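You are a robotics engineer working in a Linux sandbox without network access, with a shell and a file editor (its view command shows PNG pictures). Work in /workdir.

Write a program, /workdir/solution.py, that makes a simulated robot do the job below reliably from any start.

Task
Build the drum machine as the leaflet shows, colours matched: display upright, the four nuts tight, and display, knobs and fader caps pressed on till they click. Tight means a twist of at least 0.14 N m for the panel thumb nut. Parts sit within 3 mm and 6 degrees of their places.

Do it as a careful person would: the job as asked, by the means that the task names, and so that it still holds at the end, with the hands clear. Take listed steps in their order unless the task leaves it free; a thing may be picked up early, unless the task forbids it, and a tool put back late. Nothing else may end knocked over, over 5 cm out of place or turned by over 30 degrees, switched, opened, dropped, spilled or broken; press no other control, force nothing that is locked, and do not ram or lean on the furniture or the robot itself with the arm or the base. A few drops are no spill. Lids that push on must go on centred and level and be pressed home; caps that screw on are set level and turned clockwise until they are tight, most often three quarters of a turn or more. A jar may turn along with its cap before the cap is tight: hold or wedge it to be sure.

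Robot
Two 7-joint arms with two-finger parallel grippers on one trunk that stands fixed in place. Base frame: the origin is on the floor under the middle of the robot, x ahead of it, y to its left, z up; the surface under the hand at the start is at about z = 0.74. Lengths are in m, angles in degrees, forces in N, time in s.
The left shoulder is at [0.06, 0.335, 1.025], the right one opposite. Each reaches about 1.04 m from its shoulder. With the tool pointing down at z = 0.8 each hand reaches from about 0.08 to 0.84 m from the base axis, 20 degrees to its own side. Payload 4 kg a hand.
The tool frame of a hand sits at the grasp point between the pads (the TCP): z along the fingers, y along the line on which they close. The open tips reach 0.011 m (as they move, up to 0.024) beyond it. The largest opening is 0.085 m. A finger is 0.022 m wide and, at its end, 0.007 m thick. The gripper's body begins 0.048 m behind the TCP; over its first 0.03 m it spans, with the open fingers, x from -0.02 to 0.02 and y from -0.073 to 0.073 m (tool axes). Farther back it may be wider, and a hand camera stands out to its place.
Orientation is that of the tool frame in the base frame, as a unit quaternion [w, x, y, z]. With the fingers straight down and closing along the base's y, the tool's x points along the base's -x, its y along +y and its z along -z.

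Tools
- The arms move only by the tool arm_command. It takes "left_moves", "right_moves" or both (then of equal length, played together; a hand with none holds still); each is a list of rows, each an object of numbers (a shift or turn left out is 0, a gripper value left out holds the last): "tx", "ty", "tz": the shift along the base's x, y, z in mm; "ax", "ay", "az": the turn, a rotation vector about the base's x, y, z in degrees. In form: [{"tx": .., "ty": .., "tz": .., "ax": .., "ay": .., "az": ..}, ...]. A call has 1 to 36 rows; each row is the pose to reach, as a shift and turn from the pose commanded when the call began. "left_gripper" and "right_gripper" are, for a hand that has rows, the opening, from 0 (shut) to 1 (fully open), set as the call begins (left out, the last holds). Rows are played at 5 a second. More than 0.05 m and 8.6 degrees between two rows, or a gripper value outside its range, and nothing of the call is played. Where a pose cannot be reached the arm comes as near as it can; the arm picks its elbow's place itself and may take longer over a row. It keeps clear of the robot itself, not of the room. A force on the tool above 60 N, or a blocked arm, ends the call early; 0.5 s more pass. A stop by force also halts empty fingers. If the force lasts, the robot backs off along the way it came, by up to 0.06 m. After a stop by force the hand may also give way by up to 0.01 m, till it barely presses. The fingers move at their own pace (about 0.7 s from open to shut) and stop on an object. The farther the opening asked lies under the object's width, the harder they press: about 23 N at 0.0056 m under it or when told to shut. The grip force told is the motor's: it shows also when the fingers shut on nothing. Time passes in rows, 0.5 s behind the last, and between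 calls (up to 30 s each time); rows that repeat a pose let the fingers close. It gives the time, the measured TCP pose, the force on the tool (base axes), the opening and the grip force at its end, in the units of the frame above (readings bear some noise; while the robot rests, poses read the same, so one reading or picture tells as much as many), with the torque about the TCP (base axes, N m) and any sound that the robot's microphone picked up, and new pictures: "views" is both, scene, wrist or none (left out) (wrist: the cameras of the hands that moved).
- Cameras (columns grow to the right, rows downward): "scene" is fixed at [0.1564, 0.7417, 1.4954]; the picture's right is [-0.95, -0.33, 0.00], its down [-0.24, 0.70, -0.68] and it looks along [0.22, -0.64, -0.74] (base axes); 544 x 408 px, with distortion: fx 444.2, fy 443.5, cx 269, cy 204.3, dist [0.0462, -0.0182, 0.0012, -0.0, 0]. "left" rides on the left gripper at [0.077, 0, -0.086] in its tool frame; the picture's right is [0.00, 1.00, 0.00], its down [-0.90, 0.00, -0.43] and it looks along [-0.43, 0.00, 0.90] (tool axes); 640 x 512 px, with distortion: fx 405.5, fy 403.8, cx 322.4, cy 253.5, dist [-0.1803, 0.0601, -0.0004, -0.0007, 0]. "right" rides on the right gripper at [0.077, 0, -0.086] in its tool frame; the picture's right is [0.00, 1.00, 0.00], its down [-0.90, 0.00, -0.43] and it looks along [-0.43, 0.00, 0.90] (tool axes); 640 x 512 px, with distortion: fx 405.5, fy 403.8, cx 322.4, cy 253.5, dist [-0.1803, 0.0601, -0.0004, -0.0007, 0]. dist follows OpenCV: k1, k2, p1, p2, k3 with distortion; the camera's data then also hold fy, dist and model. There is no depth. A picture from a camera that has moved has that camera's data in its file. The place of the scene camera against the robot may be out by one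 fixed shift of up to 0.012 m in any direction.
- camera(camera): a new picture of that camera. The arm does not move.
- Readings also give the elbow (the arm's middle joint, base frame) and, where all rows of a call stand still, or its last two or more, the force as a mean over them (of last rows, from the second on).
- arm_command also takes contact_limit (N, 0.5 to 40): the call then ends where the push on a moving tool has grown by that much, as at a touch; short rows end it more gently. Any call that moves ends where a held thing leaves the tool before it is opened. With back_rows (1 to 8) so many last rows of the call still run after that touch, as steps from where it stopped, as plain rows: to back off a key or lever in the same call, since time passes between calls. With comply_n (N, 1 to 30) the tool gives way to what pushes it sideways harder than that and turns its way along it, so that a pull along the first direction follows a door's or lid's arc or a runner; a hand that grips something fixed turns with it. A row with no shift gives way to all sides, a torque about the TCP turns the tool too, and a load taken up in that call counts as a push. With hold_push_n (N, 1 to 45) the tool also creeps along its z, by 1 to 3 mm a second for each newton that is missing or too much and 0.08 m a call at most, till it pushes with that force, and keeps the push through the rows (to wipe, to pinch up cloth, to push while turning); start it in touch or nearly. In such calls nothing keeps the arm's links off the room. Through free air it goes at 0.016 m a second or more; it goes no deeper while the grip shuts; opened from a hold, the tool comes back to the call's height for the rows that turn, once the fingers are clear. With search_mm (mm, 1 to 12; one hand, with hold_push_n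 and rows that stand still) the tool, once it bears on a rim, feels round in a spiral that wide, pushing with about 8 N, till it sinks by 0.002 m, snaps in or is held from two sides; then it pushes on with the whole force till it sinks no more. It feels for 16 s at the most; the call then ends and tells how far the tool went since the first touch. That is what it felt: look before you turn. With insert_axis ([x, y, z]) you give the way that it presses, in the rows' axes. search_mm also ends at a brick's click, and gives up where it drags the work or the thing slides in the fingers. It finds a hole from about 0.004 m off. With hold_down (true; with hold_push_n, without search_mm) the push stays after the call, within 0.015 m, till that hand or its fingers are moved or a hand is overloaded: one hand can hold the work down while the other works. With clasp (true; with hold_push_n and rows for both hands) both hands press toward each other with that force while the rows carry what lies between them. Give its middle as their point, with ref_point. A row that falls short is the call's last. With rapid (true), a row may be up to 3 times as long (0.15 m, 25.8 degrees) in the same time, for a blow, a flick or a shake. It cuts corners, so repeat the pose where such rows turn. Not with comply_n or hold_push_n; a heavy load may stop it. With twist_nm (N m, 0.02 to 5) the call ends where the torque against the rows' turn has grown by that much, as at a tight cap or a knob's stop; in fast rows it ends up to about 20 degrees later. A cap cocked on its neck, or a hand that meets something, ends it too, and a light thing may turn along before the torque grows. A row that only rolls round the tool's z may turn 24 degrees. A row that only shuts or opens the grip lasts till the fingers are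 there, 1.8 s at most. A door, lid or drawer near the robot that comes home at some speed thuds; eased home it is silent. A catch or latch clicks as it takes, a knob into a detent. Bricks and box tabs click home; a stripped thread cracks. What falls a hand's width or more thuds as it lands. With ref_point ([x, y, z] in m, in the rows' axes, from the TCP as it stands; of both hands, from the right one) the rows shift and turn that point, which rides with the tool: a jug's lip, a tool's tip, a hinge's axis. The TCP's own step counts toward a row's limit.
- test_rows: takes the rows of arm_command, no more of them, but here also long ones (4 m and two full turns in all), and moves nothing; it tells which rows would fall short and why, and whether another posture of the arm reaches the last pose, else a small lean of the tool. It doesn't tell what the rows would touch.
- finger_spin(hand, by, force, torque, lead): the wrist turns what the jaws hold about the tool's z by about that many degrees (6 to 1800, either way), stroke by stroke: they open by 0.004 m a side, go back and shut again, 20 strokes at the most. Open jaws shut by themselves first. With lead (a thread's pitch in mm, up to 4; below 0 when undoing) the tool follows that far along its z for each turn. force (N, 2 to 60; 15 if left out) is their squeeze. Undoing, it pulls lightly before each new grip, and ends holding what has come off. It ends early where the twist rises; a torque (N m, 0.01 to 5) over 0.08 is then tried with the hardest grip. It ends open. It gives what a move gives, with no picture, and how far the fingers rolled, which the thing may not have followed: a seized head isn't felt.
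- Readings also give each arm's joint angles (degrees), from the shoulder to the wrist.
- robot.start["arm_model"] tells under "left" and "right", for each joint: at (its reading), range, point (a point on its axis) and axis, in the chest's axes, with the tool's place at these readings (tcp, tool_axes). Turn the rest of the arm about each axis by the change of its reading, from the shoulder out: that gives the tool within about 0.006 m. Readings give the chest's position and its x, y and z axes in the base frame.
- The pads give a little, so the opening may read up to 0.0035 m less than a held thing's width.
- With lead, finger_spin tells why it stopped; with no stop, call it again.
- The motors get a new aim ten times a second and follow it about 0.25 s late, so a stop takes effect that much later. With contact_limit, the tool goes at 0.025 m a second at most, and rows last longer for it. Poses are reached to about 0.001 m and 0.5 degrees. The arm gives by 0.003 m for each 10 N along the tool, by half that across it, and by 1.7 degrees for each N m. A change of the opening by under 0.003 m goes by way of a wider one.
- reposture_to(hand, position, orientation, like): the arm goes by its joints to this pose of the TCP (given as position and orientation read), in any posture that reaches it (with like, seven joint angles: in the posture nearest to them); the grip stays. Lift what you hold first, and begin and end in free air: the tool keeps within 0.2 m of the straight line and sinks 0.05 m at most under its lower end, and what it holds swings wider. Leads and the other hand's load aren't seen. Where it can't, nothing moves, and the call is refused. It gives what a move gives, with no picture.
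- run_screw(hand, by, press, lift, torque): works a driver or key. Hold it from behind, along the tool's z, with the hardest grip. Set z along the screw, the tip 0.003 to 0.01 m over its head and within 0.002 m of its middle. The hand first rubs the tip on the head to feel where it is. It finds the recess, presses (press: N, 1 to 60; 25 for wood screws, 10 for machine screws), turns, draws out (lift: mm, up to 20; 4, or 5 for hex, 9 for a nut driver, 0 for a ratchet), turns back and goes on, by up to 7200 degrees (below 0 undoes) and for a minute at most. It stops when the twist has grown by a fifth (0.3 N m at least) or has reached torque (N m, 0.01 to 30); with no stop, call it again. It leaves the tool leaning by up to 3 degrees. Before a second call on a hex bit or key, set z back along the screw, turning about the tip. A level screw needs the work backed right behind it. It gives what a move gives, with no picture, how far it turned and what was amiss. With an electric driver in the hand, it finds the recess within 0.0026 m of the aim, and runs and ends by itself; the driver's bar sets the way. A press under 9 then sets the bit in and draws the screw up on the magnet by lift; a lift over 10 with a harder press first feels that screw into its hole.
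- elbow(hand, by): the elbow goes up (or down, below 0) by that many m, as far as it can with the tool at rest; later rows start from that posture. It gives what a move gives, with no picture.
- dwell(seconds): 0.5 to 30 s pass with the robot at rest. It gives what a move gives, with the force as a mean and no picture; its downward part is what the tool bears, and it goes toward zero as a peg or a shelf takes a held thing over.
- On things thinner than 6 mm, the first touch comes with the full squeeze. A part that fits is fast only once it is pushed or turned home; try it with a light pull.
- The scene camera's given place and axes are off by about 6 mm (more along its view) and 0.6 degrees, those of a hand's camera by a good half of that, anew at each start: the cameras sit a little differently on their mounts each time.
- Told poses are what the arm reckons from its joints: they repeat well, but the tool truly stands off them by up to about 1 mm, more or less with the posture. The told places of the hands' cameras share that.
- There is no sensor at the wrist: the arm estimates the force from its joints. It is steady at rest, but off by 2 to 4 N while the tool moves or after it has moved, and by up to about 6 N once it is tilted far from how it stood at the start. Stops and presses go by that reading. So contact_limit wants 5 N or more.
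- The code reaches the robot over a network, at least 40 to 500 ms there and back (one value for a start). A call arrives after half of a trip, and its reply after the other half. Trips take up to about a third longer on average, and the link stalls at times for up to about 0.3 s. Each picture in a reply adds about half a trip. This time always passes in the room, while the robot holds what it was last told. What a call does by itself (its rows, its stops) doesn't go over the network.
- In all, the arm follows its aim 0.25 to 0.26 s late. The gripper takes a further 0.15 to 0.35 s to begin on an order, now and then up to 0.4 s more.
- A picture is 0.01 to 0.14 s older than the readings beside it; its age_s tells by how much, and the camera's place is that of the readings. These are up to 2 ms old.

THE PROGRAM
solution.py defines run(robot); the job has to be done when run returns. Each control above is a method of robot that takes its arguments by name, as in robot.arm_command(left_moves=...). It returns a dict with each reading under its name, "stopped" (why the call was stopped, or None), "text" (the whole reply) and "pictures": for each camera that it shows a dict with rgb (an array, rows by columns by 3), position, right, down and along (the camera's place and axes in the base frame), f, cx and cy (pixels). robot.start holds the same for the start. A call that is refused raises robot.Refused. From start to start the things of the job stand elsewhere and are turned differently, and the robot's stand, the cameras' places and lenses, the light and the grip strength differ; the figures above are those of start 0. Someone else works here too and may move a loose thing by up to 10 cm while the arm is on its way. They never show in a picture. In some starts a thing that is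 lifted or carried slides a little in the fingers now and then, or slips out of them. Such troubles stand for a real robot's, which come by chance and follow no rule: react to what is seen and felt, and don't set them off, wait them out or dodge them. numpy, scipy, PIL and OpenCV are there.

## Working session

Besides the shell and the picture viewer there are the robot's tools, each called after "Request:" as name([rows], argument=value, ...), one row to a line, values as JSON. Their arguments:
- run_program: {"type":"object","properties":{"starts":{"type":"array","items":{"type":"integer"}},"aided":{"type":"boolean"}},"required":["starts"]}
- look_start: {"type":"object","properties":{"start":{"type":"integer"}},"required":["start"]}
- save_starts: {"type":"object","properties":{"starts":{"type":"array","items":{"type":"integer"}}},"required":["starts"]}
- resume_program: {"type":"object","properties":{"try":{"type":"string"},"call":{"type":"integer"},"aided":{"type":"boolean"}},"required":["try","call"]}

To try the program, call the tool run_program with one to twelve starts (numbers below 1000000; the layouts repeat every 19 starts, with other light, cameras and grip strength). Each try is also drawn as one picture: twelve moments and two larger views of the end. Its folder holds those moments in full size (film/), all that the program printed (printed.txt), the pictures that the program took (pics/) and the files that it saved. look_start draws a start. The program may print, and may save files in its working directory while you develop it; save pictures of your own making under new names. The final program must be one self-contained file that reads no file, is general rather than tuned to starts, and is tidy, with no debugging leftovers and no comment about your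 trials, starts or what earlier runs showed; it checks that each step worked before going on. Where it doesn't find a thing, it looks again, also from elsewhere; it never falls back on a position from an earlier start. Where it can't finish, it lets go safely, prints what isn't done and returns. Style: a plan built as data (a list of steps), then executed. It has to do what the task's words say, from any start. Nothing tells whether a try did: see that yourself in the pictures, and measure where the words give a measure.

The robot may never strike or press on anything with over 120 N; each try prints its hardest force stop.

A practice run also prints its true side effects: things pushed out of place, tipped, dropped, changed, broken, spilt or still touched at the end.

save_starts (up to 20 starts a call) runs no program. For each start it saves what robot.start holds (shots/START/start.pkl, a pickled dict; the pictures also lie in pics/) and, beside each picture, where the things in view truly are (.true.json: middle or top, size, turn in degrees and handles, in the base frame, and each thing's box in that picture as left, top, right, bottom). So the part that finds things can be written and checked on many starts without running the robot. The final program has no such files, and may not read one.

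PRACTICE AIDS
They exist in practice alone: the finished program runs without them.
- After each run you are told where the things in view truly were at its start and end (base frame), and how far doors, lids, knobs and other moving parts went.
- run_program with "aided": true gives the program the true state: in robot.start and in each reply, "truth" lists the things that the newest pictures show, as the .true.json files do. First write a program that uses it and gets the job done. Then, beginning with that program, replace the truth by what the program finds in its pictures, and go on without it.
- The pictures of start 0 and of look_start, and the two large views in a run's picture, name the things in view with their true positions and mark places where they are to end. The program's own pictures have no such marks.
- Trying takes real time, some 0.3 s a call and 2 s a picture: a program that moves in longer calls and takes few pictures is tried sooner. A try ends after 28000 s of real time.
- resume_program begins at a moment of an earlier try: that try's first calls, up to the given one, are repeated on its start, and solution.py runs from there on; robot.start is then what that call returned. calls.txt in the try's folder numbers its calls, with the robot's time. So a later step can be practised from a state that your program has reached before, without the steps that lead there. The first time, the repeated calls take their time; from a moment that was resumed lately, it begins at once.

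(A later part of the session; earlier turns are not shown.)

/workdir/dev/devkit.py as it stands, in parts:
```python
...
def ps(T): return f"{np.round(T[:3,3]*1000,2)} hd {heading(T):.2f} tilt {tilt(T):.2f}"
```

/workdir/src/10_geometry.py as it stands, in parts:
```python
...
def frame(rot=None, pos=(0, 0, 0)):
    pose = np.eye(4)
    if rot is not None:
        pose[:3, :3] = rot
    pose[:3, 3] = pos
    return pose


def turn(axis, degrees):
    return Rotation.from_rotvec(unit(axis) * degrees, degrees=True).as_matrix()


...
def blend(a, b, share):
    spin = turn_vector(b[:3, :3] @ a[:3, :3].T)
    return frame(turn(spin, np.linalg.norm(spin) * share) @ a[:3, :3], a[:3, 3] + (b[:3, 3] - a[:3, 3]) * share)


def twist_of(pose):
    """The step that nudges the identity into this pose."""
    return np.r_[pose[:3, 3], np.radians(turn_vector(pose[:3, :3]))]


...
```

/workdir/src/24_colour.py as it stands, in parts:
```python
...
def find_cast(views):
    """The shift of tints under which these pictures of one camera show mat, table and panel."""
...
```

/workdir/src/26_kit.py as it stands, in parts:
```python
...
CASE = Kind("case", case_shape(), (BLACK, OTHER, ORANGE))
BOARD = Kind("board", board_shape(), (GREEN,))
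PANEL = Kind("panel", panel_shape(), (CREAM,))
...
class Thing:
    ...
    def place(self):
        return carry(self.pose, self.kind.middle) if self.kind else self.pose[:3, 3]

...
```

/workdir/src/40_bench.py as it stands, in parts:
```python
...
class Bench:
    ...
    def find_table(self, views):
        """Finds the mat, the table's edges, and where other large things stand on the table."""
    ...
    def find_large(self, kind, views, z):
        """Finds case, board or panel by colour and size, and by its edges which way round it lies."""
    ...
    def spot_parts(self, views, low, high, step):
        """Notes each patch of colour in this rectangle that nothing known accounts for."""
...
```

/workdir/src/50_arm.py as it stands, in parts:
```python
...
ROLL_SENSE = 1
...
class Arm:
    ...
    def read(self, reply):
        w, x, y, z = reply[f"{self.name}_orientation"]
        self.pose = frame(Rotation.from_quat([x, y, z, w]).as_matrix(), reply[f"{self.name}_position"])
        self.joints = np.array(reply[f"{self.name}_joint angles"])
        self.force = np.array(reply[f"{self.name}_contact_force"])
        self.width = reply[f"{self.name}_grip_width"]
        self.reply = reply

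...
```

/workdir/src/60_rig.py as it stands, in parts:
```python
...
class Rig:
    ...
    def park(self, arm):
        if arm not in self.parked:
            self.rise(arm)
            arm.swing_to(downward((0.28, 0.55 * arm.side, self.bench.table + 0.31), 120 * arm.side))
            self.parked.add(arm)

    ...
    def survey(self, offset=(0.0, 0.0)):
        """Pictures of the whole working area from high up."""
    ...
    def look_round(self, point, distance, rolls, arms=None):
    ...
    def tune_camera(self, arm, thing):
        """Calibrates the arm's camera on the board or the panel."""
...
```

```bash
cd /workdir && cat src/26_kit.py src/30_camera.py
```

```text
# ---------------------------------------------------------------- the kit, in mm
# Axes as in the leaflet's view from above: x to the right, y to the rear, z up.
# Board and panel have their origin in the middle of the top face, the rest in the middle of the foot.

POSTS = [(-112, 72), (112, 72), (112, -72), (-112, -72)]
PAD_COLUMNS = {"red": -72, "orange": -28, "yellow": 16}
PAD_ROWS = {"rear": -6, "front": -50}
STEMS = [(x, y) for y in PAD_ROWS.values() for x in PAD_COLUMNS.values()]
SHAFTS = {"red": (-74, 46), "yellow": (-40, 46), "green": (-6, 46), "blue": (28, 46)}
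HEADER = (69, 46)
LEVERS = {"low": (47, -40), "mid": (68, -12), "high": (89, -28)}
BOARD_IN_CASE, PANEL_IN_CASE = 14, 29


def peg(outline, tip, bottom, shoulder, top):
    return [Solid(outline, bottom, shoulder), Solid(outline, shoulder, top, tip)]


def case_shape():
    solids = [Solid(oblong(9, 171.8, x, 0), 0, 24.8) for x in (-130.4, 130.4)]
    solids += [Solid(oblong(250, 3, 0, y), 0, 26) for y in (-83.5, 83.5)]
    solids += [Solid(oblong(3, 164, x, 0), 0, 26) for x in (-123.5, 123.5)]
    solids += [Solid(oblong(246, 166), 0, 6.7, plain=True)]
    for x, y in POSTS:
        solids += [Solid(circle(11, x, y, 6), 6, 12, plain=True)] + peg(circle(5.2, x, y), circle(3.2, x, y), 12, 37.8, 40.1)
    return Shape(solids, [(oblong(243.8, 163.8), 6.8, 1)], spacing=2)


def board_shape():
    solids = [Solid(oblong(240, 160), -2, 0), Solid(oblong(22, 7, *HEADER), 0, 6)]
    solids += [Solid(oblong(16, 7, x, 21), 0, 2) for x in (-60, -20, 20)]
    for at in STEMS:
        solids += peg(oblong(13, 13, *at), oblong(9.2, 9.2, *at), 0, 4.5, 8.4)
    for at in SHAFTS.values():
        solids += [Solid(oblong(13.8, 13.8, *at), 0, 7)] + peg(circle(5.8, *at), circle(3.6, *at), 7, 24, 27.8)
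    for x, y in LEVERS.values():
        solids += [Solid(oblong(8.8, 55.8, x, -28), 0, 7.8), Solid(oblong(2.8, 5.8, x, y), 7.8, 23.2)]
    return Shape(solids, [(circle(6, *at), 0, 1) for at in POSTS], spacing=2.5)


def panel_shape():
    solids = [Solid(oblong(250, 170), -3, 0)]
    for x in (-112, 112):
        solids += [Solid(oblong(8, 68, x, 0), 21, 29, plain=True)]
        solids += [Solid(oblong(8, 8, x, y), 0, 21, plain=True) for y in (-30, 30)]
    marks = [circle(5.2, *at) for at in POSTS] + [oblong(28.1, 28.1, *at) for at in STEMS]
    marks += [circle(d, *at) for at in SHAFTS.values() for d in (9, 21.2, 25.8)]
    marks += [oblong(38.4, 24.4, *HEADER)] + [oblong(5.4, 47.5, x, -28) for x, _ in LEVERS.values()]
    return Shape(solids, [(m, 0, 1) for m in marks], spacing=2.5)


@dataclass(eq=False)
class Kind:
    name: str
    shape: Shape
    colours: tuple
    grips: dict = None      # the tool's turn about the part's z: the width between the jaws there
    turns: tuple = (0,)     # the turns under which it looks and fits the same; None if it is round
    tips: float = 0.0       # how far over its foot the finger tips stay when it is put in place
    push: float = 0.0       # the force that makes it click

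    @cached_property
    def middle(self):
        return (self.shape.corners.max(0) + self.shape.corners.min(0)) / 2

    @cached_property
    def size(self):
        return np.ptp(self.shape.corners, axis=0)


def all_round(width):
    return dict.fromkeys(range(0, 360, 15), width)


MAT_HEIGHT = 0.0087
MAT = Kind("mat", Shape([Solid(oblong(846, 328), -8.7, 0)], spacing=5), (BLUE_MAT,))
CASE = Kind("case", case_shape(), (BLACK, OTHER, ORANGE))
BOARD = Kind("board", board_shape(), (GREEN,))
PANEL = Kind("panel", panel_shape(), (CREAM,))
PAD = Kind("pad", Shape([Solid(oblong(31.2, 31.2), 0, 2.5)] + peg(oblong(25.9, 25.9), oblong(22.4, 22.4), 2.5, 17.2, 20.7), spacing=1.2),
           (RED, ORANGE, YELLOW), dict.fromkeys((0, 90, 180, 270), 0.026), (0, 90, 180, 270), 0.008)
DISPLAY = Kind("display", Shape([Solid(oblong(35.6, 21.6), 0, 17.5)], [(oblong(30.2, 2.5, 0, -8), 17.5, 1)], spacing=1),
               (BLACK,), {0: 0.022, 180: 0.022, 90: 0.036, 270: 0.036}, (0,), 0.005, 16)
NUT = Kind("nut", Shape([Solid(circle(11.7), 0, 4), Solid(circle(19.5), 4, 12.8)],
                        [(circle(5.4), 12.8, 1), (circle(5.4), 0, -1)], spacing=0.8), (YELLOW,), all_round(0.019), None, 0.003)
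KNOB = Kind("knob", Shape([Solid(circle(17.5), 0, 17.5)], spacing=0.8), (RED, YELLOW, GREEN, BLUE), all_round(0.018), None, 0.005, 12)
CAP = Kind("fader cap", Shape([Solid(oblong(11.6, 19.6), 0, 15)], [(oblong(11, 2), 15, 1)], spacing=0.8),
           (BLACK,), {0: 0.020, 180: 0.020, 90: 0.012, 270: 0.012}, (0, 180), 0.004, 14)
SMALL_KINDS = (PAD, DISPLAY, NUT, KNOB, CAP)


@dataclass(eq=False)
class Thing:
    kind: Kind              # None for a patch of colour that has not been looked at closely
    pose: np.ndarray
    colour: int = OTHER
    breadth: float = 0.0
    fitted: bool = False

    @property
    def place(self):
        return carry(self.pose, self.kind.middle) if self.kind else self.pose[:3, 3]

    def covers(self, points, eye, solids=None):
        """Which points this thing hides from the eye."""
        back = inverse(self.pose)
        return self.kind.shape.hidden(carry(back, points), carry(back, eye), solids)

    def spans(self, points, margin=0.0):
        """Which points lie within its outline from above."""
        return (np.abs(carry(inverse(level(self.pose)), points)[..., :2]) < self.kind.size[:2] / 2 + margin).all(-1)


# ---------------------------------------------------------------- the gripper, in its tool frame

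STROKE = 0.085


def tip_reach(width):
    """How far the finger tips stand beyond the TCP at this opening."""
    return 0.0237 - 0.0572 + np.sqrt(0.0572 ** 2 - (width / 2 - 0.007) ** 2)


def finger_shape(width):
    tip, half = tip_reach(width) / MM, width / 2 / MM
    solids = []
    for side in (-1, 1):
        pad = side * (half + 3.3)
        solids += peg(oblong(22, 6.6, 0, pad), oblong(18, 6.6, 0, pad), tip - 37.5, tip - 2.5, tip)
        solids += [Solid(oblong(15, 7, 0, side * (half + 10.1)), tip - 42, tip - 6.5, plain=True),
                   Solid(oblong(38, 75, 0, side * 40), tip - 95, tip - 38, oblong(28, 24, 0, side * (half + 12.5)), plain=True)]
    return Shape(solids, spacing=1)


HAND_BODY = [Solid(oblong(40, 146), -78, -48), Solid(circle(76, corners=12), -125, -78), Solid(oblong(25, 40, -40.5, 0), -122, -80),
             Solid(oblong(62, 46, 66, 0), -115, -80), Solid(oblong(128, 96, 16, 0), -180, -125), Solid(circle(92, corners=12), -310, -180)]


def skin(solids, spacing):
    """Points all over these solids."""
    found = []
    for solid in solids:
        low, high = solid.corners.min(0), solid.corners.max(0)
        axes = [np.linspace(a, b, 2 + int((b - a) / spacing)) for a, b in zip(low, high)]
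        points = np.stack(np.meshgrid(*axes), -1).reshape(-1, 3)
        depth = solid.depth(points)
        found += [solid.corners, points[(depth > -1e-6) & (depth < spacing / 2)]]
    return np.concatenate(found)


BODY_SKIN = skin(HAND_BODY, 0.014)


@cache
def finger_skins(millimetres):
    """Close points on the finger ends, and wider ones on the links and the hand behind them."""
    solids = finger_shape(millimetres * MM).solids
    return skin(solids[:3] + solids[4:7], 0.0035), np.r_[skin([solids[3], solids[7]], 0.014), BODY_SKIN]


# ---------------------------------------------------------------- pictures and model fitting

class View:
    """One picture of a hand camera, with the camera's place and the fingers that stand in it."""

    def __init__(self, picture, arm):
        self.arm, self.rgb = arm, picture["rgb"]
        self.lens = np.array([[picture["f"], 0, picture["cx"]], [0, picture["fy"], picture["cy"]], [0, 0, 1]])
        self.dist = np.array(picture["dist"], float)
        self.told = camera_frame(picture)
        self.tool = self.told @ inverse(arm.mount)
        self.fingers = finger_shape(arm.width)
        self.tone = cv2.GaussianBlur(16 * np.sqrt(self.rgb.astype(np.float32) + 4), (0, 0), 0.6)

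    @property
    def pose(self):
        return self.told @ self.arm.mount_error

    @property
    def eye(self):
        return self.pose[:3, 3]

    @cached_property
    def clear(self):
        """The pixels that the gripper leaves free."""
        mask = np.ones(self.rgb.shape[:2], np.uint8)
        for solid in self.fingers.solids:
            ends = carry(inverse(self.pose) @ self.tool, solid.corners)
            points = (ends[:, None, None] + (ends[None] - ends[:, None])[:, :, None] * np.linspace(0, 1, 9)[:, None]).reshape(-1, 3)
            points = points[np.linalg.norm(points[:, :2], axis=1) < 1.5 * points[:, 2]]
            cv2.fillConvexPoly(mask, cv2.convexHull(self.pixels(points).round().astype(np.int32)), 0)
        return cv2.erode(mask, np.ones((9, 9), np.uint8)) > 0

    @cached_property
    def balanced(self):
        return balance(self.rgb, self.clear, self.arm.cast)

    @cached_property
    def labels(self):
        return label_colours(*self.balanced) * self.clear

    def pixels(self, points):
        """Pixels of points that are given in the camera's frame."""
        x, y = np.moveaxis(points[..., :2] / np.maximum(points[..., 2:], 1e-3), -1, 0)
        k1, k2, p1, p2, k3 = self.dist
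        r = x * x + y * y
        gain = 1 + r * (k1 + r * (k2 + r * k3))
        bent = np.stack([x * gain + 2 * p1 * x * y + p2 * (r + 2 * x * x), y * gain + p1 * (r + 2 * y * y) + 2 * p2 * x * y], -1)
        return bent * self.lens.diagonal()[:2] + self.lens[:2, 2]

    def project(self, points):
        return self.pixels(carry(inverse(self.pose), points))

    def rays(self, pixels):
        flat = cv2.undistortPointsIter(np.asarray(pixels, float).reshape(-1, 1, 2), self.lens, self.dist, None, None,
                                       (cv2.TERM_CRITERIA_COUNT, 20, 0))[:, 0]
        return unit(np.c_[flat, np.ones(len(flat))]) @ self.pose[:3, :3].T

    def on_level(self, pixels, z):
        rays = self.rays(pixels)
        return self.eye + rays * (z - self.eye[2]) / np.minimum(rays[:, 2:], -1e-3)

    def in_frame(self, pixels, margin=4):
        size = np.array(self.rgb.shape[1::-1])
        return ((pixels > margin) & (pixels < size - 1 - margin)).all(-1)

    def shows(self, points):
        """Which points lie in the picture and not behind a finger."""
        to_tool = inverse(self.tool)
        return self.in_frame(self.project(points)) & ~self.fingers.hidden(carry(to_tool, points), carry(to_tool, self.eye))

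    def labels_at(self, points):
        seen = carry(inverse(self.pose), points)
        pixels = self.pixels(seen)
        inside = self.in_frame(pixels, 1) & (seen[..., 2] > 0.02)
        column, row = np.moveaxis(np.where(inside[..., None], pixels, 0).round().astype(int), -1, 0)
        return self.labels[row, column] * inside

    def sample(self, image, pixels):
        pixels = pixels.astype(np.float32)
        return cv2.remap(image, pixels[..., 0], pixels[..., 1], cv2.INTER_CUBIC, borderMode=cv2.BORDER_REPLICATE)

    def edges(self, shape, pose, reach, cover=()):
        """Where the picture has edges within `reach` pixels of those of the posed shape."""
        index, outline = shape.visible(carry(inverse(pose), self.eye))
        points = carry(pose, shape.points[index])
        keep = self.in_frame(self.project(points)) if shape is self.fingers else self.shows(points)
        for other, place in cover:
            keep &= ~other.hidden(carry(inverse(place), points), carry(inverse(place), self.eye))
        index, outline, points = index[keep], outline[keep], points[keep]
        if not len(index):
            return Edges(self, np.zeros((0, 3)), np.zeros((0, 2)), np.zeros((0, 2)), np.zeros(0), outline)
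        pixels = self.project(points)
        along = unit(self.project(points + 1e-4 * shape.along[index] @ pose[:3, :3].T) - pixels)
        across = along[:, ::-1] * [-1, 1]
        steps = np.arange(-reach - 1, reach + 1.01, 0.5)
        line = pixels[:, None] + steps[:, None] * across[:, None]
        profile = sum(self.sample(self.tone, line + k * along[:, None]) for k in (-1, 0, 1)) / 3
        slope = np.linalg.norm(profile[:, 2:] - profile[:, :-2], axis=2)
        before, here, after, steps = slope[:, :-2], slope[:, 1:-1], slope[:, 2:], steps[2:-2]
        merit = np.where((here >= before) & (here > after), np.minimum(here, 25) * np.exp(-(steps / reach) ** 2), 0)
        best = np.arange(len(index)), merit.argmax(1)
        weight = np.clip((here[best] - 4) / 12, 0, 1) * (merit[best] > 0)
        fine = 0.25 * (before - after)[best] / np.minimum((before - 2 * here + after)[best], -1e-6)
        offset = np.where(weight > 0, steps[best[1]] + fine, 0)
        return Edges(self, shape.points[index], pixels + offset[:, None] * across, across, weight, outline)


@dataclass
class Edges:
    view: View
    points: np.ndarray
    found: np.ndarray
    across: np.ndarray
    weight: np.ndarray
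    outline: np.ndarray

    def misses(self, pose, camera=None):
        seen = carry(inverse(self.view.pose if camera is None else camera) @ pose, self.points)
        return ((self.view.pixels(seen) - self.found) * self.across).sum(1)


def camera_frame(picture):
    u, _, vt = np.linalg.svd(np.c_[picture["right"], picture["down"], picture["along"]])
    return frame(u @ vt, picture["position"])


def robust_step(misses, weight, scale, stiffness, drift=0.0):
    """One Gauss-Newton step that discounts outliers; `stiffness` pulls `drift` back to zero."""
    count = len(stiffness)
    start = misses(np.zeros(count))
    slopes = np.stack([(misses(probe) - start) / 1e-5 for probe in 1e-5 * np.eye(count)], 1)
    step = np.zeros(count)
    for _ in range(4):
        weighted = slopes.T * (weight / (1 + ((start + slopes @ step) / scale) ** 2))
        step = -np.linalg.solve(weighted @ slopes + np.diag(stiffness), weighted @ start + stiffness * drift)
    return step


FREE = np.array([1e4, 1e4, 1e4, 3, 3, 3])
FLAT = np.array([1e4, 1e4, 1e12, 1e9, 1e9, 3])
LEVEL = np.array([1e4, 1e4, 1e4, 1e9, 1e9, 3])


def track(views, shape, pose, reaches=(4, 3, 2, 1.5), stiffness=FREE, cover=()):
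    """Fits the shape's edges to the pictures; gives the pose and the share of its edges that were found there."""
    for reach in reaches:
        found = [view.edges(shape, pose, reach, cover) for view in views]
        weight = np.concatenate([e.weight for e in found])
        if weight.sum() < 8:
            return pose, 0.0
        step = robust_step(lambda s: np.concatenate([e.misses(nudge(pose, s)) for e in found]), weight, reach / 3, stiffness)
        pose = nudge(pose, step)
    misses = np.concatenate([e.misses(pose) for e in found])
    return pose, float(np.mean(weight * np.exp(-0.5 * (misses / 0.7) ** 2)))


def calibrate(arm, views, shape, poses):
    """Finds how the hand's camera truly sits on its mount, from its own fingers and one thing seen from several sides.

    `poses` are the fits of that thing in the single pictures. Gives its pose in all of them together, and the score.
    """
    stiffness = np.r_[[5e3] * 3, [2e3] * 3, FREE, [2e8] * 3, [5e5] * 3]
    pose, slack = poses[0], np.zeros(6)
    things = [view.edges(shape, own, 1.5) for view, own in zip(views, poses)]
    for count, reach in enumerate((16, 12, 8, 5, 3, 2, 1.5, 1.5)):
        if count > 3:
            things = [view.edges(shape, pose, reach) for view in views]
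        fingers = [view.edges(view.fingers, nudge(view.tool, slack), reach) for view in views]

        def misses(step):
            error, moved = nudge(arm.mount_error, step[:6]), nudge(pose, step[6:12])
            return np.concatenate([e.misses(moved, e.view.told @ error) for e in things] +
                                  [e.misses(nudge(e.view.tool, slack + step[12:]), e.view.told @ error) for e in fingers])

        weight = np.concatenate([e.weight for e in things] + [e.weight * e.outline for e in fingers])
        drift = np.r_[twist_of(arm.mount_error), np.zeros(6), slack]
        step = robust_step(misses, weight, reach / 3, stiffness, drift)
        arm.mount_error, pose, slack = nudge(arm.mount_error, step[:6]), nudge(pose, step[6:12]), slack + step[12:]
    return track(views, shape, pose, (1.5,))
```

```bash
cd /workdir && cat src/40_bench.py src/45_relief.py
```

```text
# ---------------------------------------------------------------- what is known of the bench

AREA = np.array([[0.10, -0.75], [1.00, 0.85]])
WIDE_FIT = (14, 10, 7, 5, 3, 2, 1.5)


def lattice(low, high, step):
    """Points (rows along x, columns along y) that cover a rectangle, at height 0."""
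    xs, ys = (np.arange(a, b, step) for a, b in zip(low, high))
    return np.stack(np.broadcast_arrays(xs[:, None], ys[None], 0.0), -1)


def disc(diameter):
    return cv2.getStructuringElement(cv2.MORPH_ELLIPSE, (int(diameter) | 1,) * 2)


def cleaned(mask, close=1, trim=1):
    mask = cv2.morphologyEx(mask.astype(np.uint8), cv2.MORPH_CLOSE, disc(close))
    return cv2.morphologyEx(mask, cv2.MORPH_OPEN, disc(trim)) > 0


def patches(mask):
    """The connected patches of a mask, the largest first."""
    count, names, stats, _ = cv2.connectedComponentsWithStats(mask.astype(np.uint8), connectivity=4)
    return [names == k for k in 1 + np.argsort(-stats[1:, cv2.CC_STAT_AREA])]


def tally(points, readings):
    """For each point, in how many pictures it has each label."""
    votes = np.zeros(points.shape[:-1] + (len(LABELS),), np.float32)
    for labels in readings:
        votes += labels[..., None] == LABELS
    votes[..., UNSEEN] = 0.1
    return votes


def rectangle(points, z):
    """The pose (x along the long side, pointing to the robot's right) and the sides of the rectangle round the points."""
    corners = cv2.boxPoints(cv2.minAreaRect((points[:, :2] / MM).astype(np.float32))) * MM
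    long, short = sorted((corners[1] - corners[0], corners[2] - corners[1]), key=lambda side: -side @ side)
    yaw = np.degrees(np.arctan2(long[1], long[0])) % 180 - 180
    return frame(turn(Z, yaw), (*corners.mean(0), z)), np.linalg.norm([long, short], axis=1)


class Bench:
    STEP = 0.003

    def __init__(self):
        self.table = 0.74
        self.mat, self.ends, self.clutter = None, None, None
        self.large, self.parts, self.rests = {}, [], []

    def overview(self, views):
        points = lattice(*AREA, self.STEP) + Z * (self.table + 0.008)
        return points, tally(points, (view.labels_at(points) for view in views))

    def find_table(self, views):
        """Finds the mat, the table's edges, and where other large things stand on the table."""
        points, votes = self.overview(views)
        labels = votes.argmax(-1)
        found = patches(cleaned(labels == BLUE_MAT, 1, 2))
        if not found:
            raise Setback("the mat is not in sight")
        pose, _ = rectangle(points[found[0]], self.table + MAT_HEIGHT)
        self.mat = Thing(MAT, track(views, MAT.shape, pose, WIDE_FIT[1:], FLAT)[0])
        inside = carry(inverse(self.mat.pose), points)[..., :2]
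        half = MAT.size[:2] / 2
        self.ends = np.zeros((2, 2))
        for axis, (side, sign) in itertools.product((0, 1), enumerate((-1, 1))):
            beyond = sign * inside[..., axis] - half[axis]
            band = (np.abs(inside[..., 1 - axis]) < half[1 - axis]) & (beyond > 0.006) & (labels != UNSEEN)
            strip = (beyond[band] / self.STEP).astype(int)
            bare = np.flatnonzero(np.bincount(strip, labels[band] == BLACK, 1) > 0.6 * np.bincount(strip, None, 1))
            self.ends[side, axis] = sign * (half[axis] + (bare[0] * self.STEP if len(bare) else 1.0))
        other = (votes[..., WOOD] < 0.5 * votes.sum(-1)) & self.on_table(points, 0.01) & ~self.mat.spans(points, 0.012)
        self.clutter = cleaned(cleaned(other, 1, 3), 7, 17)

    def on_table(self, points, margin=0.0):
        inside = carry(inverse(self.mat.pose), points)[..., :2]
        return ((inside > self.ends[0] + margin) & (inside < self.ends[1] - margin)).all(-1)

    def is_cluttered(self, points):
        cells = np.clip(((points[..., :2] - AREA[0]) / self.STEP).round().astype(int), 0, np.array(self.clutter.shape) - 1)
        return self.clutter[cells[..., 0], cells[..., 1]]

    def find_large(self, kind, views, z):
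        """Finds case, board or panel by colour and size, and by its edges which way round it lies."""
        points, votes = self.overview(views)
        mask = (votes[..., kind.colours].sum(-1) > 0.4 * votes.sum(-1)) & self.on_table(points, 0.005) & self.mat.spans(points, 0.1)
        best, score = None, 0.35
        for patch in patches(cleaned(mask, 13 if kind is PANEL else 5, 13))[:3]:
            pose, sides = rectangle(points[patch], z)
            view = max(views, key=lambda view: view.shows(carry(pose, kind.shape.points[::20])).sum())
            for x, y, yaw in itertools.product((0, -0.007, 0.007), (0, -0.007, 0.007), (0,) if kind is CASE else (0, 180)):
                if score < 0.62 and np.abs(sides - kind.size[:2]).max() < 0.06:
                    fit = track([view], kind.shape, pose @ frame(turn(Z, yaw), (x, y, 0)), WIDE_FIT[2:], FLAT)
                    best, score = fit if fit[1] > score else (best, score)
        if best is None:
            raise Setback(f"the {kind.name} is not in sight")
        self.large.setdefault(kind, Thing(kind, best)).pose = best
        return score

    def known(self, without=None):
        return [thing for thing in [*self.large.values(), *self.parts] if thing.kind and thing is not without]

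    def floor(self, points):
        """The height of the flat thing that a small part would lie on at these points."""
        heights = np.where(self.mat.spans(points), self.mat.pose[2, 3], self.table)
        for thing in self.large.values():
            heights = np.where(thing.spans(points), np.maximum(heights, thing.pose[2, 3]), heights)
        return heights

    def evidence(self, view, points, without=None):
        """The labels at these points, with all plain ground as BLUE_MAT and all that is accounted for as UNSEEN."""
        flat = points.reshape(-1, 3)
        labels = view.labels_at(flat)
        grounded = flat + (flat - view.eye) * ((self.table - flat[:, 2]) / (flat[:, 2] - view.eye[2]))[:, None]
        labels[labels == WOOD] = BLUE_MAT
        labels[(labels <= BLACK) & ~self.on_table(grounded, 0.002)] = UNSEEN
        for thing in self.known(without):
            index = np.flatnonzero((labels != BLUE_MAT) & (labels != UNSEEN) & thing.spans(flat, 0.05))
            sunk = grounded[index]
            if thing.kind in (BOARD, PANEL):
                shape = thing.kind.shape
                labels[index[thing.covers(sunk, view.eye) & np.isin(labels[index], thing.kind.colours + (OTHER,))]] = BLUE_MAT
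                covered = thing.covers(sunk, view.eye, shape.solids[1:] + shape.marks)
            else:
                covered = thing.covers(sunk, view.eye)
            if thing.kind is CASE:
                covered &= np.isin(labels[index], CASE.colours + (CREAM,)) | thing.spans(flat[index], -0.005)
            labels[index[covered]] = UNSEEN
        return labels.reshape(points.shape[:-1])

    def spot_parts(self, views, low, high, step):
        """Notes each patch of colour in this rectangle that nothing known accounts for."""
        points = lattice(low, high, step)
        points[..., 2] = self.floor(points) + 0.009
        votes = tally(points, (self.evidence(view, points) for view in views))
        seen = votes[..., OTHER:].sum(-1)
        raised = (votes[..., BLUE_MAT] < 0.5 * seen) & self.on_table(points, -0.008) & ~self.is_cluttered(points)
        colours = np.where(votes[..., RED:].sum(-1) >= 0.3 * seen, RED + votes[..., RED:].argmax(-1), BLACK)

        def judged(part):
            cell = tuple(((part.place[:2] - low) / step).round().astype(int))
            return all(5 <= k < size - 5 for k, size in zip(cell, seen.shape)) and seen[cell] > 0

        self.parts = [part for part in self.parts if part.kind or not judged(part)]
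        for colour in range(BLACK, BLUE + 1):
            for patch in patches(cleaned(raised & (colours == colour), 0.002 / step, 0.007 / step)):
                breadth = np.sqrt(patch.sum()) * step
                share = votes[patch][:, colour].sum() / seen[patch].sum()
                part = Thing(None, shift(*points[patch].mean(0)), colour, breadth)
                long, short = rectangle(points[patch], 0)[1]
                if 0.009 < breadth < 0.07 and long < 3 * short and share > 0.2 and judged(part):
                    self.parts.append(part)


# ---------------------------------------------------------------- room for the hand

class Relief:
    """The height of all that is known, seen from above, with a cell for each mm."""

    def __init__(self, bench, without=None):
        size = tuple(((AREA[1] - AREA[0]) / MM).round().astype(int)[::-1])
        slope = 2 * bench.STEP * cv2.distanceTransform(bench.clutter.astype(np.uint8), cv2.DIST_L2, 3)
        self.heights = bench.table + cv2.resize(np.where(bench.clutter, np.minimum(0.02 + slope, 0.3), 0), size).astype(np.float32)
        things = [bench.mat, *bench.rests, *bench.known(without)]
        bodies = [carry(thing.pose, solid.corners) for thing in things for solid in thing.kind.shape.solids]
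        for part in bench.parts:
            if part.kind is None and part is not without:
                bodies.append(at_height(circle(1.3 * part.breadth / MM + 4), 14) + part.place)
        for corners in sorted(bodies, key=lambda corners: corners[:, 2].max()):
            outline = cv2.convexHull((16 * (corners[:, 1::-1] - AREA[0, ::-1]) / MM).astype(np.int32))
            cv2.fillConvexPoly(self.heights, outline, float(corners[:, 2].max()), shift=4)
        self.close, self.wide = cv2.dilate(self.heights, disc(3)), cv2.dilate(self.heights, disc(15))

    def under(self, points, heights):
        cells = np.clip(((points[..., :2] - AREA[0]) / MM).round().astype(int), 0, np.array(heights.shape) - 1)
        return heights[cells[..., 0], cells[..., 1]]

    def clearance(self, tool, width):
        """How far the hand stays over everything at this pose and opening."""
        fingers, body = (carry(tool, points) for points in finger_skins(round(width / MM)))
        return min((fingers[:, 2] - self.under(fingers, self.close)).min(), (body[:, 2] - self.under(body, self.wide)).min() - 0.004)
```

```bash
cd /workdir && cat src/50_arm.py src/60_rig.py dev/build.sh dev/devkit.py dev/dk.py dev/exp7.py dev/mont.py
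```

```text
# ---------------------------------------------------------------- the arms

DOWN = np.diag([-1.0, 1.0, -1.0])
ROLL_SENSE = 1
EASY_POSTURE = np.array([0.0, 30, -15, 90, 0, 60, 0])


def downward(pos, yaw=0.0, pitch=0.0):
    """A tool pose that points down. At yaw 0 the camera is on the robot's side; a pitch lowers it."""
    return frame(turn(Z, yaw) @ turn(Y, -pitch) @ DOWN, pos)


class Arm:
    def __init__(self, robot, name):
        self.robot, self.name = robot, name
        self.side = 1 if name == "left" else -1
        start, model = robot.start, robot.start["arm_model"][name]
        chest = frame(np.array(start["chest axes"]).T, start["chest position"])
        self.zero, self.limits = np.array(model["at"]), np.array(model["range"])
        self.pivots, self.axes = carry(chest, model["point"]), unit(model["axis"]) @ chest[:3, :3].T
        self.home = chest @ frame(Rotation.from_matrix(np.array(model["tool_axes"]).T).as_matrix(), model["tcp"])
        self.shoulder, self.length = self.pivots[1], np.linalg.norm(self.home[:3, 3] - self.pivots[5])
        self.read(start)
        self.aim, self.steady = self.pose, 3
        self.mount = inverse(self.pose) @ camera_frame(start["pictures"][name])
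        self.mount_error, self.cast = np.eye(4), np.zeros(2)

    def read(self, reply):
        w, x, y, z = reply[f"{self.name}_orientation"]
        self.pose = frame(Rotation.from_quat([x, y, z, w]).as_matrix(), reply[f"{self.name}_position"])
        self.joints = np.array(reply[f"{self.name}_joint angles"])
        self.force = np.array(reply[f"{self.name}_contact_force"])
        self.width = reply[f"{self.name}_grip_width"]
        self.reply = reply

    def chain(self, joints):
        """The tool's pose, and each joint's pivot and axis, at these joint angles."""
        total, pivots, axes = np.eye(4), [], []
        for pivot, axis, angle in zip(self.pivots, self.axes, np.radians(joints - self.zero)):
            pivots.append(carry(total, pivot))
            axes.append(total[:3, :3] @ axis)
            rot = cv2.Rodrigues(axis * angle)[0]
            total = total @ frame(rot, pivot - rot @ pivot)
        return total @ self.home, np.array(pivots), np.array(axes)

    def stretch(self, pose):
        """The way from the shoulder to the wrist."""
        return pose[..., :3, 3] - pose[..., :3, 2] * self.length - self.shoulder

    def facing(self, point):
        """The yaw that puts the camera on the far side of this point, with the wrist in the middle of its range."""
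        return np.degrees(np.arctan2(point[1] - self.shoulder[1], point[0] - self.shoulder[0])) + 180

    def overhead(self, pose, z):
        """The pose raised to this height and drawn to where the arm is at ease."""
        raised = shift(z=max(0.0, z - pose[2, 3])) @ pose
        way = self.stretch(raised)
        radius, most = np.linalg.norm(way[:2]), np.sqrt(max(0.12, 0.69 ** 2 - way[2] ** 2))
        return shift(*way[:2] * (np.clip(radius, 0.29, most) / radius - 1)) @ raised

    def posture(self, pose, seed=None):
        """Joint angles with the elbow up that reach the pose well within the limits, or None."""
        if not 0.262 < np.linalg.norm(self.stretch(pose)) < 0.722:
            return None
        joints = np.array(EASY_POSTURE if seed is None else seed, float)
        for count in range(60):
            tool, pivots, axes = self.chain(joints)
            error = np.r_[pose[:3, 3] - tool[:3, 3], 0.3 * np.cross(tool[:3, 2], pose[:3, 2])]
            if np.linalg.norm(error) < 3e-4 and count > 8:
                break
            swing = axes - np.outer(axes @ tool[:3, 2], tool[:3, 2])
            slopes = np.c_[np.cross(axes, tool[:3, 3] - pivots), 0.3 * swing][:6].T
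            solver = slopes.T @ np.linalg.inv(slopes @ slopes.T + 1e-5 * np.eye(6))
            wish = np.radians(EASY_POSTURE - joints)[:6] * [0, 0, 0.5, 0, 0.05, 0] * (count < 12)
            step = solver @ (error - slopes @ wish) + wish
            joints[:6] += np.degrees(step / max(1, np.abs(step).max() / 0.35))
        else:
            return None
        joints[6] += turn_vector(pose[:3, :3] @ tool[:3, :3].T) @ axes[6]
        if seed is None:
            joints[6] = (joints[6] + 180) % 360 - 180
        return joints if ((joints > self.limits[:, 0] + 4) & (joints < self.limits[:, 1] - 4)).all() else None

    def vantage(self, point, distance, yaw, pitch=0.0):
        """The tool pose from which the point shows in the upper, free part of the picture."""
        pose = downward((0, 0, 0), yaw, pitch)
        return shift(*(point - carry(pose @ self.mount, unit([0, -0.2, 1]) * distance))) @ pose

    def swing_to(self, pose, joints=None):
        """Goes to the pose by the joints, in a fresh posture."""
        joints = self.posture(pose) if joints is None else joints
        x, y, z, w = Rotation.from_matrix(pose[:3, :3]).as_quat()
        self.read(self.robot.reposture_to(hand=self.name, position=pose[:3, 3].tolist(), orientation=[w, x, y, z], like=joints.tolist()))
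        self.aim, self.steady = self.pose, 1

    def roll_to(self, pose):
        """Waypoints to the pose that go the way round for which the wrist has room."""
        goal = self.posture(pose)
        if goal is None or abs(goal[6] - self.joints[6]) < 120:
            return [pose]
        roll = goal[6] - self.joints[6]
        unrolled = pose @ frame(turn(Z, -ROLL_SENSE * roll))
        return [blend(self.aim, unrolled, k) @ frame(turn(Z, ROLL_SENSE * roll * k)) for k in (1 / 3, 2 / 3)] + [pose]

    def rows(self, poses, stride):
        path, last = [], self.aim
        for pose in poses:
            distance, angle = gap(last, pose)
            only_roll = distance < 1e-4 and last[:3, 2] @ pose[:3, 2] > 1 - 1e-7
            count = int(max(1, np.ceil(distance / stride), np.ceil(angle / (20 if only_roll else 8.4))))
            path += [blend(last, pose, (k + 1) / count) for k in range(count)]
            last = pose
        return path

    def go(self, *poses, width=None, stride=0.04, look=False, **options):
        """Moves through the poses; gives the reason for a stop, or None."""
        path = self.rows(poses or [self.aim], stride)
        while path:
            part, path = path[:36], path[36:]
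            rows = [np.r_[(p[:3, 3] - self.aim[:3, 3]) / MM, turn_vector(p[:3, :3] @ self.aim[:3, :3].T)] for p in part]
            order = {f"{self.name}_moves": [dict(zip(("tx", "ty", "tz", "ax", "ay", "az"), row.tolist())) for row in rows]}
            if width is not None:
                order[f"{self.name}_gripper"] = float(np.clip(width / STROKE, 0, 1))
            if look and not path:
                order["views"] = "wrist"
            self.read(self.robot.arm_command(**order, **options))
            self.follow(part[-1], self.reply["stopped"] or "hold_push_n" in options or "comply_n" in options)
            if self.reply["stopped"]:
                break
        return self.reply["stopped"]

    def follow(self, wanted, broken):
        """Keeps track of the commanded pose: the joints stick a little, so readings scatter round it."""
        distance, angle = gap(wanted, self.pose)
        if broken or distance > 0.004 or angle > 2:
            self.aim, self.steady = self.pose, 0
        elif np.linalg.norm(self.force) > 6:
            self.aim = wanted
        else:
            self.steady = min(self.steady + 1, 6)
            self.aim = nudge(wanted, twist_of(inverse(wanted) @ self.pose) / self.steady)

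    def look(self, *poses, **options):
        """Moves through the poses, comes to rest and takes a picture."""
        last = poses[-1] if poses else self.aim
        if self.go(*poses, last, last, look=True, **options) and self.name not in self.reply["pictures"]:
            self.go(look=True)
        return View(self.reply["pictures"][self.name], self)


# ---------------------------------------------------------------- looking round

class Rig:
    """Both arms at the bench: getting about, and looking."""

    def __init__(self, robot):
        self.robot, self.bench = robot, Bench()
        self.arms = [Arm(robot, name) for name in HANDS]
        self.parked = set()

    @property
    def high(self):
        return self.bench.table + 0.15

    def nearest_arms(self, point):
        return sorted(self.arms, key=lambda arm: abs(np.linalg.norm((point - arm.shoulder)[:2]) - 0.45))

    def rise(self, arm):
        if arm.aim[2, 3] < self.high - 0.005:
            arm.go(shift(z=0.04) @ arm.aim, arm.overhead(arm.aim, self.high))

    def park(self, arm):
        if arm not in self.parked:
            self.rise(arm)
            arm.swing_to(downward((0.28, 0.55 * arm.side, self.bench.table + 0.31), 120 * arm.side))
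            self.parked.add(arm)

    def travel(self, arm, pose):
        """Takes the empty hand to a place over the pose, with the other arm out of the way."""
        for other in self.arms:
            if other is not arm:
                self.park(other)
        self.parked.discard(arm)
        self.rise(arm)
        arm.swing_to(arm.overhead(pose, self.high))

    def survey(self, offset=(0.0, 0.0)):
        """Pictures of the whole working area from high up."""
        views = []
        for arm in self.arms:
            for x, y in ((0.66, 0.14), (0.36, 0.14), (0.36, 0.43), (0.66, 0.43)):
                point = np.array([x + offset[0], arm.side * y + offset[1], self.bench.table])
                pose = arm.vantage(point, 0.43, 180, 0 if x < 0.5 else -20)
                self.travel(arm, pose)
                views.append(arm.look(pose, width=STROKE))
        return views

    def outlooks(self, arm, point, distance, rolls, relief):
        """Poses that differ by a roll of the wrist and show the point from as many sides, or None."""
        for lean, extra in itertools.product((0, -10, 10, -20, 20, -30, 30, -40), (0, 0.02, 0.04, 0.07)):
            middle = downward(point, arm.facing(point), lean) @ shift(z=-distance - extra)
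            poses = [middle @ frame(turn(Z, roll)) for roll in rolls]
            if all(relief.clearance(pose, STROKE) > 0.012 and arm.posture(pose) is not None for pose in poses):
                return poses
        return None

    def look_round(self, point, distance, rolls, arms=None):
        relief = Relief(self.bench)
        for arm in arms or self.nearest_arms(point):
            poses = self.outlooks(arm, point, distance, rolls, relief)
            if poses:
                if gap(arm.aim, poses[0])[0] > 0.01 or arm in self.parked:
                    self.travel(arm, poses[0])
                return [arm.look(*arm.roll_to(pose), width=STROKE) for pose in poses]
        raise Setback("no hand can look at that place")

    def tune_camera(self, arm, thing):
        """Calibrates the arm's camera on the board or the panel."""
        point, views = thing.pose[:3, 3], []
        for roll, distance, pitch in ((-135, 0.14, 0), (-70, 0.12, 15), (0, 0.14, -12), (70, 0.10, 0), (135, 0.13, 15), (0, 0.08, 0)):
            for lean in (0, -10, -20, -30):
                pose = downward(point, arm.facing(point), lean) @ frame(turn(Z, roll) @ turn(Y, -pitch)) @ shift(z=-distance)
                if arm.posture(pose) is not None:
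                    if not views:
                        self.travel(arm, pose)
                    views.append(arm.look(*arm.roll_to(pose)))
                    break
        fits = [track([view], thing.kind.shape, thing.pose, (28, 20) + WIDE_FIT) for view in views]
        good = [(view, pose) for view, (pose, score) in zip(views, fits) if score > 0.55]
        if len(good) < 3:
            raise Setback(f"the {thing.kind.name} is not where it was")
        thing.pose, score = calibrate(arm, [view for view, _ in good], thing.kind.shape, [pose for _, pose in good])
        return views, score, [f[1] for f in fits]
#!/bin/bash
# usage: build.sh [experiment.py]
cd /workdir
if [ -n "$1" ]; then cat src/[0-8]*.py dev/devkit.py "$1" > solution.py; else cat src/*.py > solution.py; fi
python3 -m py_compile solution.py


# ---- dev helpers
import pickle, time as _time
_n=[0]
def keep(view,name):
    p=view.arm.reply['pictures'][view.arm.name]
    pickle.dump(dict(p,hand=view.arm.name,mount=view.arm.mount,fix=view.arm.mount_error,cast=view.arm.cast,width=view.arm.width,time=view.arm.reply.get('time')),open(name+'.pkl','wb'))
    cv2.imwrite(name+'.png',view.rgb[:,:,::-1]); return view
def say(tag,arm):
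    r=arm.reply; known=('left_','right_','chest','time','left joints','right joints')
    extra=[l for l in r['text'].split('\n') if not l.startswith(known)]
    print(f"[{r.get('time')}] {tag}: p",np.round(arm.pose[:3,3],4),'hd',round(heading(arm.pose@frame(DOWN)),2),'tilt',round(180-tilt(arm.pose),2),'F',arm.force,'T',r[arm.name+'_ft_torque'],'w',arm.width,r[arm.name+'_finger_force'],extra or '')
def ps(T): return f"{np.round(T[:3,3]*1000,2)} hd {heading(T):.2f} tilt {tilt(T):.2f}"
import glob,pickle,types,sys
for _f in sorted(glob.glob('/workdir/src/[0-8]*.py')): exec(open(_f).read())
def load(path,fix=None):
    p=pickle.load(open('/workdir/runs/'+path+'.pkl','rb'))
    arm=types.SimpleNamespace(mount=p['mount'],mount_error=p['fix'] if fix is None else fix,width=p['width'],name=p['hand'],cast=p.get('cast',np.zeros(2)))
    return View(p,arm)
def ps(T): return f"{np.round(T[:3,3]*1000,2)} hd {heading(T):.2f} tilt {tilt(T):.2f}"
def draw(v,items,sc=2,box=None,gamma=1):
    im=cv2.resize((255*(v.rgb[:,:,::-1]/255.)**gamma).astype(np.uint8),None,fx=sc,fy=sc,interpolation=cv2.INTER_CUBIC)
    for shape,pose in items:
        idx,_=shape.visible(carry(inverse(pose),v.eye)); P=carry(pose,shape.points[idx])
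        if not len(P): continue
        for u in v.project(P[v.shows(P)]):
            cv2.circle(im,(int(round((u[0]+.5)*sc-.5)),int(round((u[1]+.5)*sc-.5))),0 if sc<4 else 1,(255,0,255),-1)
    if box is not None:
        im=cv2.copyMakeBorder(im,200*sc,200*sc,200*sc,200*sc,0); im=im[(box[1]+200)*sc:(box[3]+200)*sc,(box[0]+200)*sc:(box[2]+200)*sc]
    return im
def around(v,p,r): u=np.clip(v.project(np.array(p)),0,[640,512]).astype(int); return (u[0]-r,u[1]-r,u[0]+r,u[1]+r)
def grid(ims,cols,path='/workdir/view/a.png'):
    H=max(i.shape[0] for i in ims);W=max(i.shape[1] for i in ims)
    ims=[np.pad(i,((0,H-i.shape[0]),(0,W-i.shape[1]),(0,0))) for i in ims]
    while len(ims)%cols: ims.append(np.zeros_like(ims[0]))
    cv2.imwrite(path,np.vstack([np.hstack(ims[i:i+cols]) for i in range(0,len(ims),cols)]))
def fitdims(views,build,P,T,freepose=(),reaches=(3,2,1.5,1.5,1.2),cover=()):
    P=dict(P); keys=list(P)
    for reach in reaches:
        sh=build(**P); obs=[v.edges(sh,T,reach,cover) for v in views]; w=np.concatenate([o.weight for o in obs])
        from scipy.spatial import cKDTree
        idx=[cKDTree(sh.points).query(o.points)[1] if len(o.points) else np.zeros(0,int) for o in obs]
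        def res(x):
            s=build(**{k:P[k]+x[i] for i,k in enumerate(keys)})
            st=np.zeros(6); st[list(freepose)]=x[len(keys):]; Q=nudge(T,st)
            return np.concatenate([((v.project(carry(Q,s.points[i]))-o.found)*o.across).sum(1) for v,i,o in zip(views,idx,obs)])
        x=robust_step(res,w,reach/3,np.r_[[1.]*len(keys),FREE[list(freepose)]])
        for i,k in enumerate(keys): P[k]+=x[i]
        st=np.zeros(6); st[list(freepose)]=x[len(keys):]; T=nudge(T,st)
    print(', '.join(f'{k}={v:.2f}' for k,v in P.items()),'|',ps(T))
    return P,T
PAL=np.array([(90,0,90),(128,128,128),(120,90,60),(110,170,200),(235,245,245),(0,0,0),(0,0,255),(0,128,255),(0,255,255),(0,200,0),(255,0,0)],np.uint8)
def lab(v): im=PAL[v.labels]; im[~v.clear]=(90,0,90); return im
def startview(s,h):
    st=pickle.load(open(f'/workdir/shots/{s}/start.pkl','rb')); return View(st['pictures'][h],Arm(types.SimpleNamespace(start=st),h))

def loadsurvey(run):
    V=[load(f[14:-4]) for f in sorted(glob.glob(f'/workdir/runs/{run}/sv*.pkl'))]
    for h in HANDS:
        W=[v for v in V if v.arm.name==h]; c=find_cast(W)
        for v in W: v.arm.cast=c
    return V
def run(robot):
    L,R=Arm(robot,'left'),Arm(robot,'right')
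    park=lambda a: a.swing_to(downward([.3,a.side*.55,1.05],a.side*120))
    park(R)
    n=0
    for a,spots in ((L,[(.66,.14),(.36,.14),(.36,.44),(.66,.44)]),(R,[(.66,-.40),(.36,-.40),(.36,-.14),(.66,-.14)])):
        for x,y in spots:
            p=a.vantage(np.array([x,y,.75]),.42,180,0 if x<.5 else -20)
            a.swing_to(p); keep(a.look(p),f'sv{n}'); n+=1
        if a is L: park(L)
import sys,cv2,numpy as np,glob
# usage: mont.py dir cols scale names...
d,cols,sc=sys.argv[1],int(sys.argv[2]),float(sys.argv[3])
ims=[]
for n in sys.argv[4:]:
    crop=None
    if '@' in n: n,c=n.split('@'); crop=list(map(int,c.split(',')))
    im=cv2.imread(f'{d}/{n}.png')
    if crop: im=im[crop[1]:crop[3],crop[0]:crop[2]]
    im=cv2.resize(im,None,fx=sc,fy=sc,interpolation=cv2.INTER_CUBIC if sc>1 else cv2.INTER_AREA)
    cv2.putText(im,n.split('/')[-1],(3,14),0,0.5,(0,255,255),1)
    ims.append(im)
H=max(i.shape[0] for i in ims);W=max(i.shape[1] for i in ims)
ims=[np.pad(i,((0,H-i.shape[0]),(0,W-i.shape[1]),(0,0))) for i in ims]
while len(ims)%cols: ims.append(np.zeros_like(ims[0]))
cv2.imwrite('/workdir/view/a.png',np.vstack([np.hstack(ims[i:i+cols]) for i in range(0,len(ims),cols)]))
```

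View /workdir/start0/pics/000_scene.png

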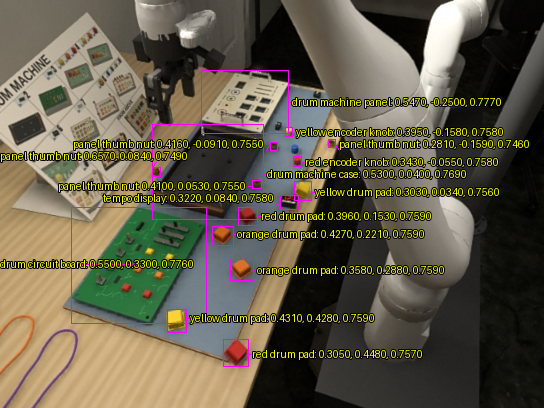

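```bash
cd /workdir && python3 - <<'E'
import re
p='src/50_arm.py'; s=open(p).read()
s=s.replace("ROLL_SENSE = 1\n","")
s=s.replace("""        roll = goal[6] - self.joints[6]
        unrolled = pose @ frame(turn(Z, -ROLL_SENSE * roll))
        return [blend(self.aim, unrolled, k) @ frame(turn(Z, ROLL_SENSE * roll * k)) for k in (1 / 3, 2 / 3)] + [pose]""",
"""        roll = self.side * (goal[6] - self.joints[6])
        unrolled = pose @ frame(turn(Z, -roll))
        return [blend(self.aim, unrolled, k) @ frame(turn(Z, roll * k)) for k in (1 / 3, 2 / 3)] + [pose]""")
open(p,'w').write(s)
p='dev/devkit.py'; s=open(p).read()
s=s.replace("time=view.arm.reply.get('time'))","time=view.arm.reply.get('time'),truth=view.arm.reply.get('truth'))")
s+='''
_look=Arm.look
def _keeping_look(self,*poses,**o):
    v=_look(self,*poses,**o); v.raw=dict(self.reply['pictures'][self.name],hand=self.name,mount=self.mount,width=self.width,time=self.reply.get('time'),truth=self.reply.get('truth')); return v
Arm.look=_keeping_look
def save(v,name):
    pickle.dump(dict(v.raw,fix=v.arm.mount_error,cast=v.arm.cast),open(name+'.pkl','wb')); cv2.imwrite(name+'.png',v.rgb[:,:,::-1]); return v
'''
open(p,'w').write(s)
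E
cat > dev/exp8.py <<'E'
def run(robot):
    rig=Rig(robot); b=rig.bench; L,R=rig.arms
    t0=_time.process_time()
    V=rig.survey()
    for a in rig.arms: a.cast=find_cast([v for v in V if v.arm is a])
    b.find_table(V)
    b.find_large(BOARD,V,.763); b.find_large(PANEL,V,.764)
    for a,k in ((R,PANEL),(L,BOARD)):
        W,sc,fs=rig.tune_camera(a,b.large[k])
        print(a.name,round(sc,2),np.round(fs,2),np.round(twist_of(a.mount_error)*[1e3,1e3,1e3,57.3,57.3,57.3],2),ps(b.large[k].pose))
        for i,v in enumerate(W): save(v,f'cal_{a.name}{i}')
    for v in V: v.__dict__.pop('clear',None); v.__dict__.pop('balanced',None); v.__dict__.pop('labels',None)
    for i,v in enumerate(V): save(v,f'sv{i}')
    b.find_table(V)
    print('case',b.find_large(CASE,V,.7487),ps(b.large[CASE].pose))
    b.spot_parts(V,AREA[0],AREA[1],.002)
    print(len(b.parts),'cands; cpu',_time.process_time()-t0)
    parts=sorted(b.parts,key=lambda p:-p.place[1])
    log=[]
    for n,p in enumerate(parts):
        try:
            W=rig.look_round(p.place,.05,(-120,0,120))
            for i,v in enumerate(W): save(v,f'p{n}_{i}')
        except Exception as e: print('cand',n,np.round(p.place,3),repr(e))
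        log.append((p.place,p.colour,p.breadth))
    pickle.dump(dict(cands=log,large={k.name:t.pose for k,t in b.large.items()}),open('world.pkl','wb'))
    for a in rig.arms: rig.park(a)
    print('time',L.reply['time'],R.reply['time'])
E
dev/build.sh dev/exp8.py
```

```text
(no output)
```

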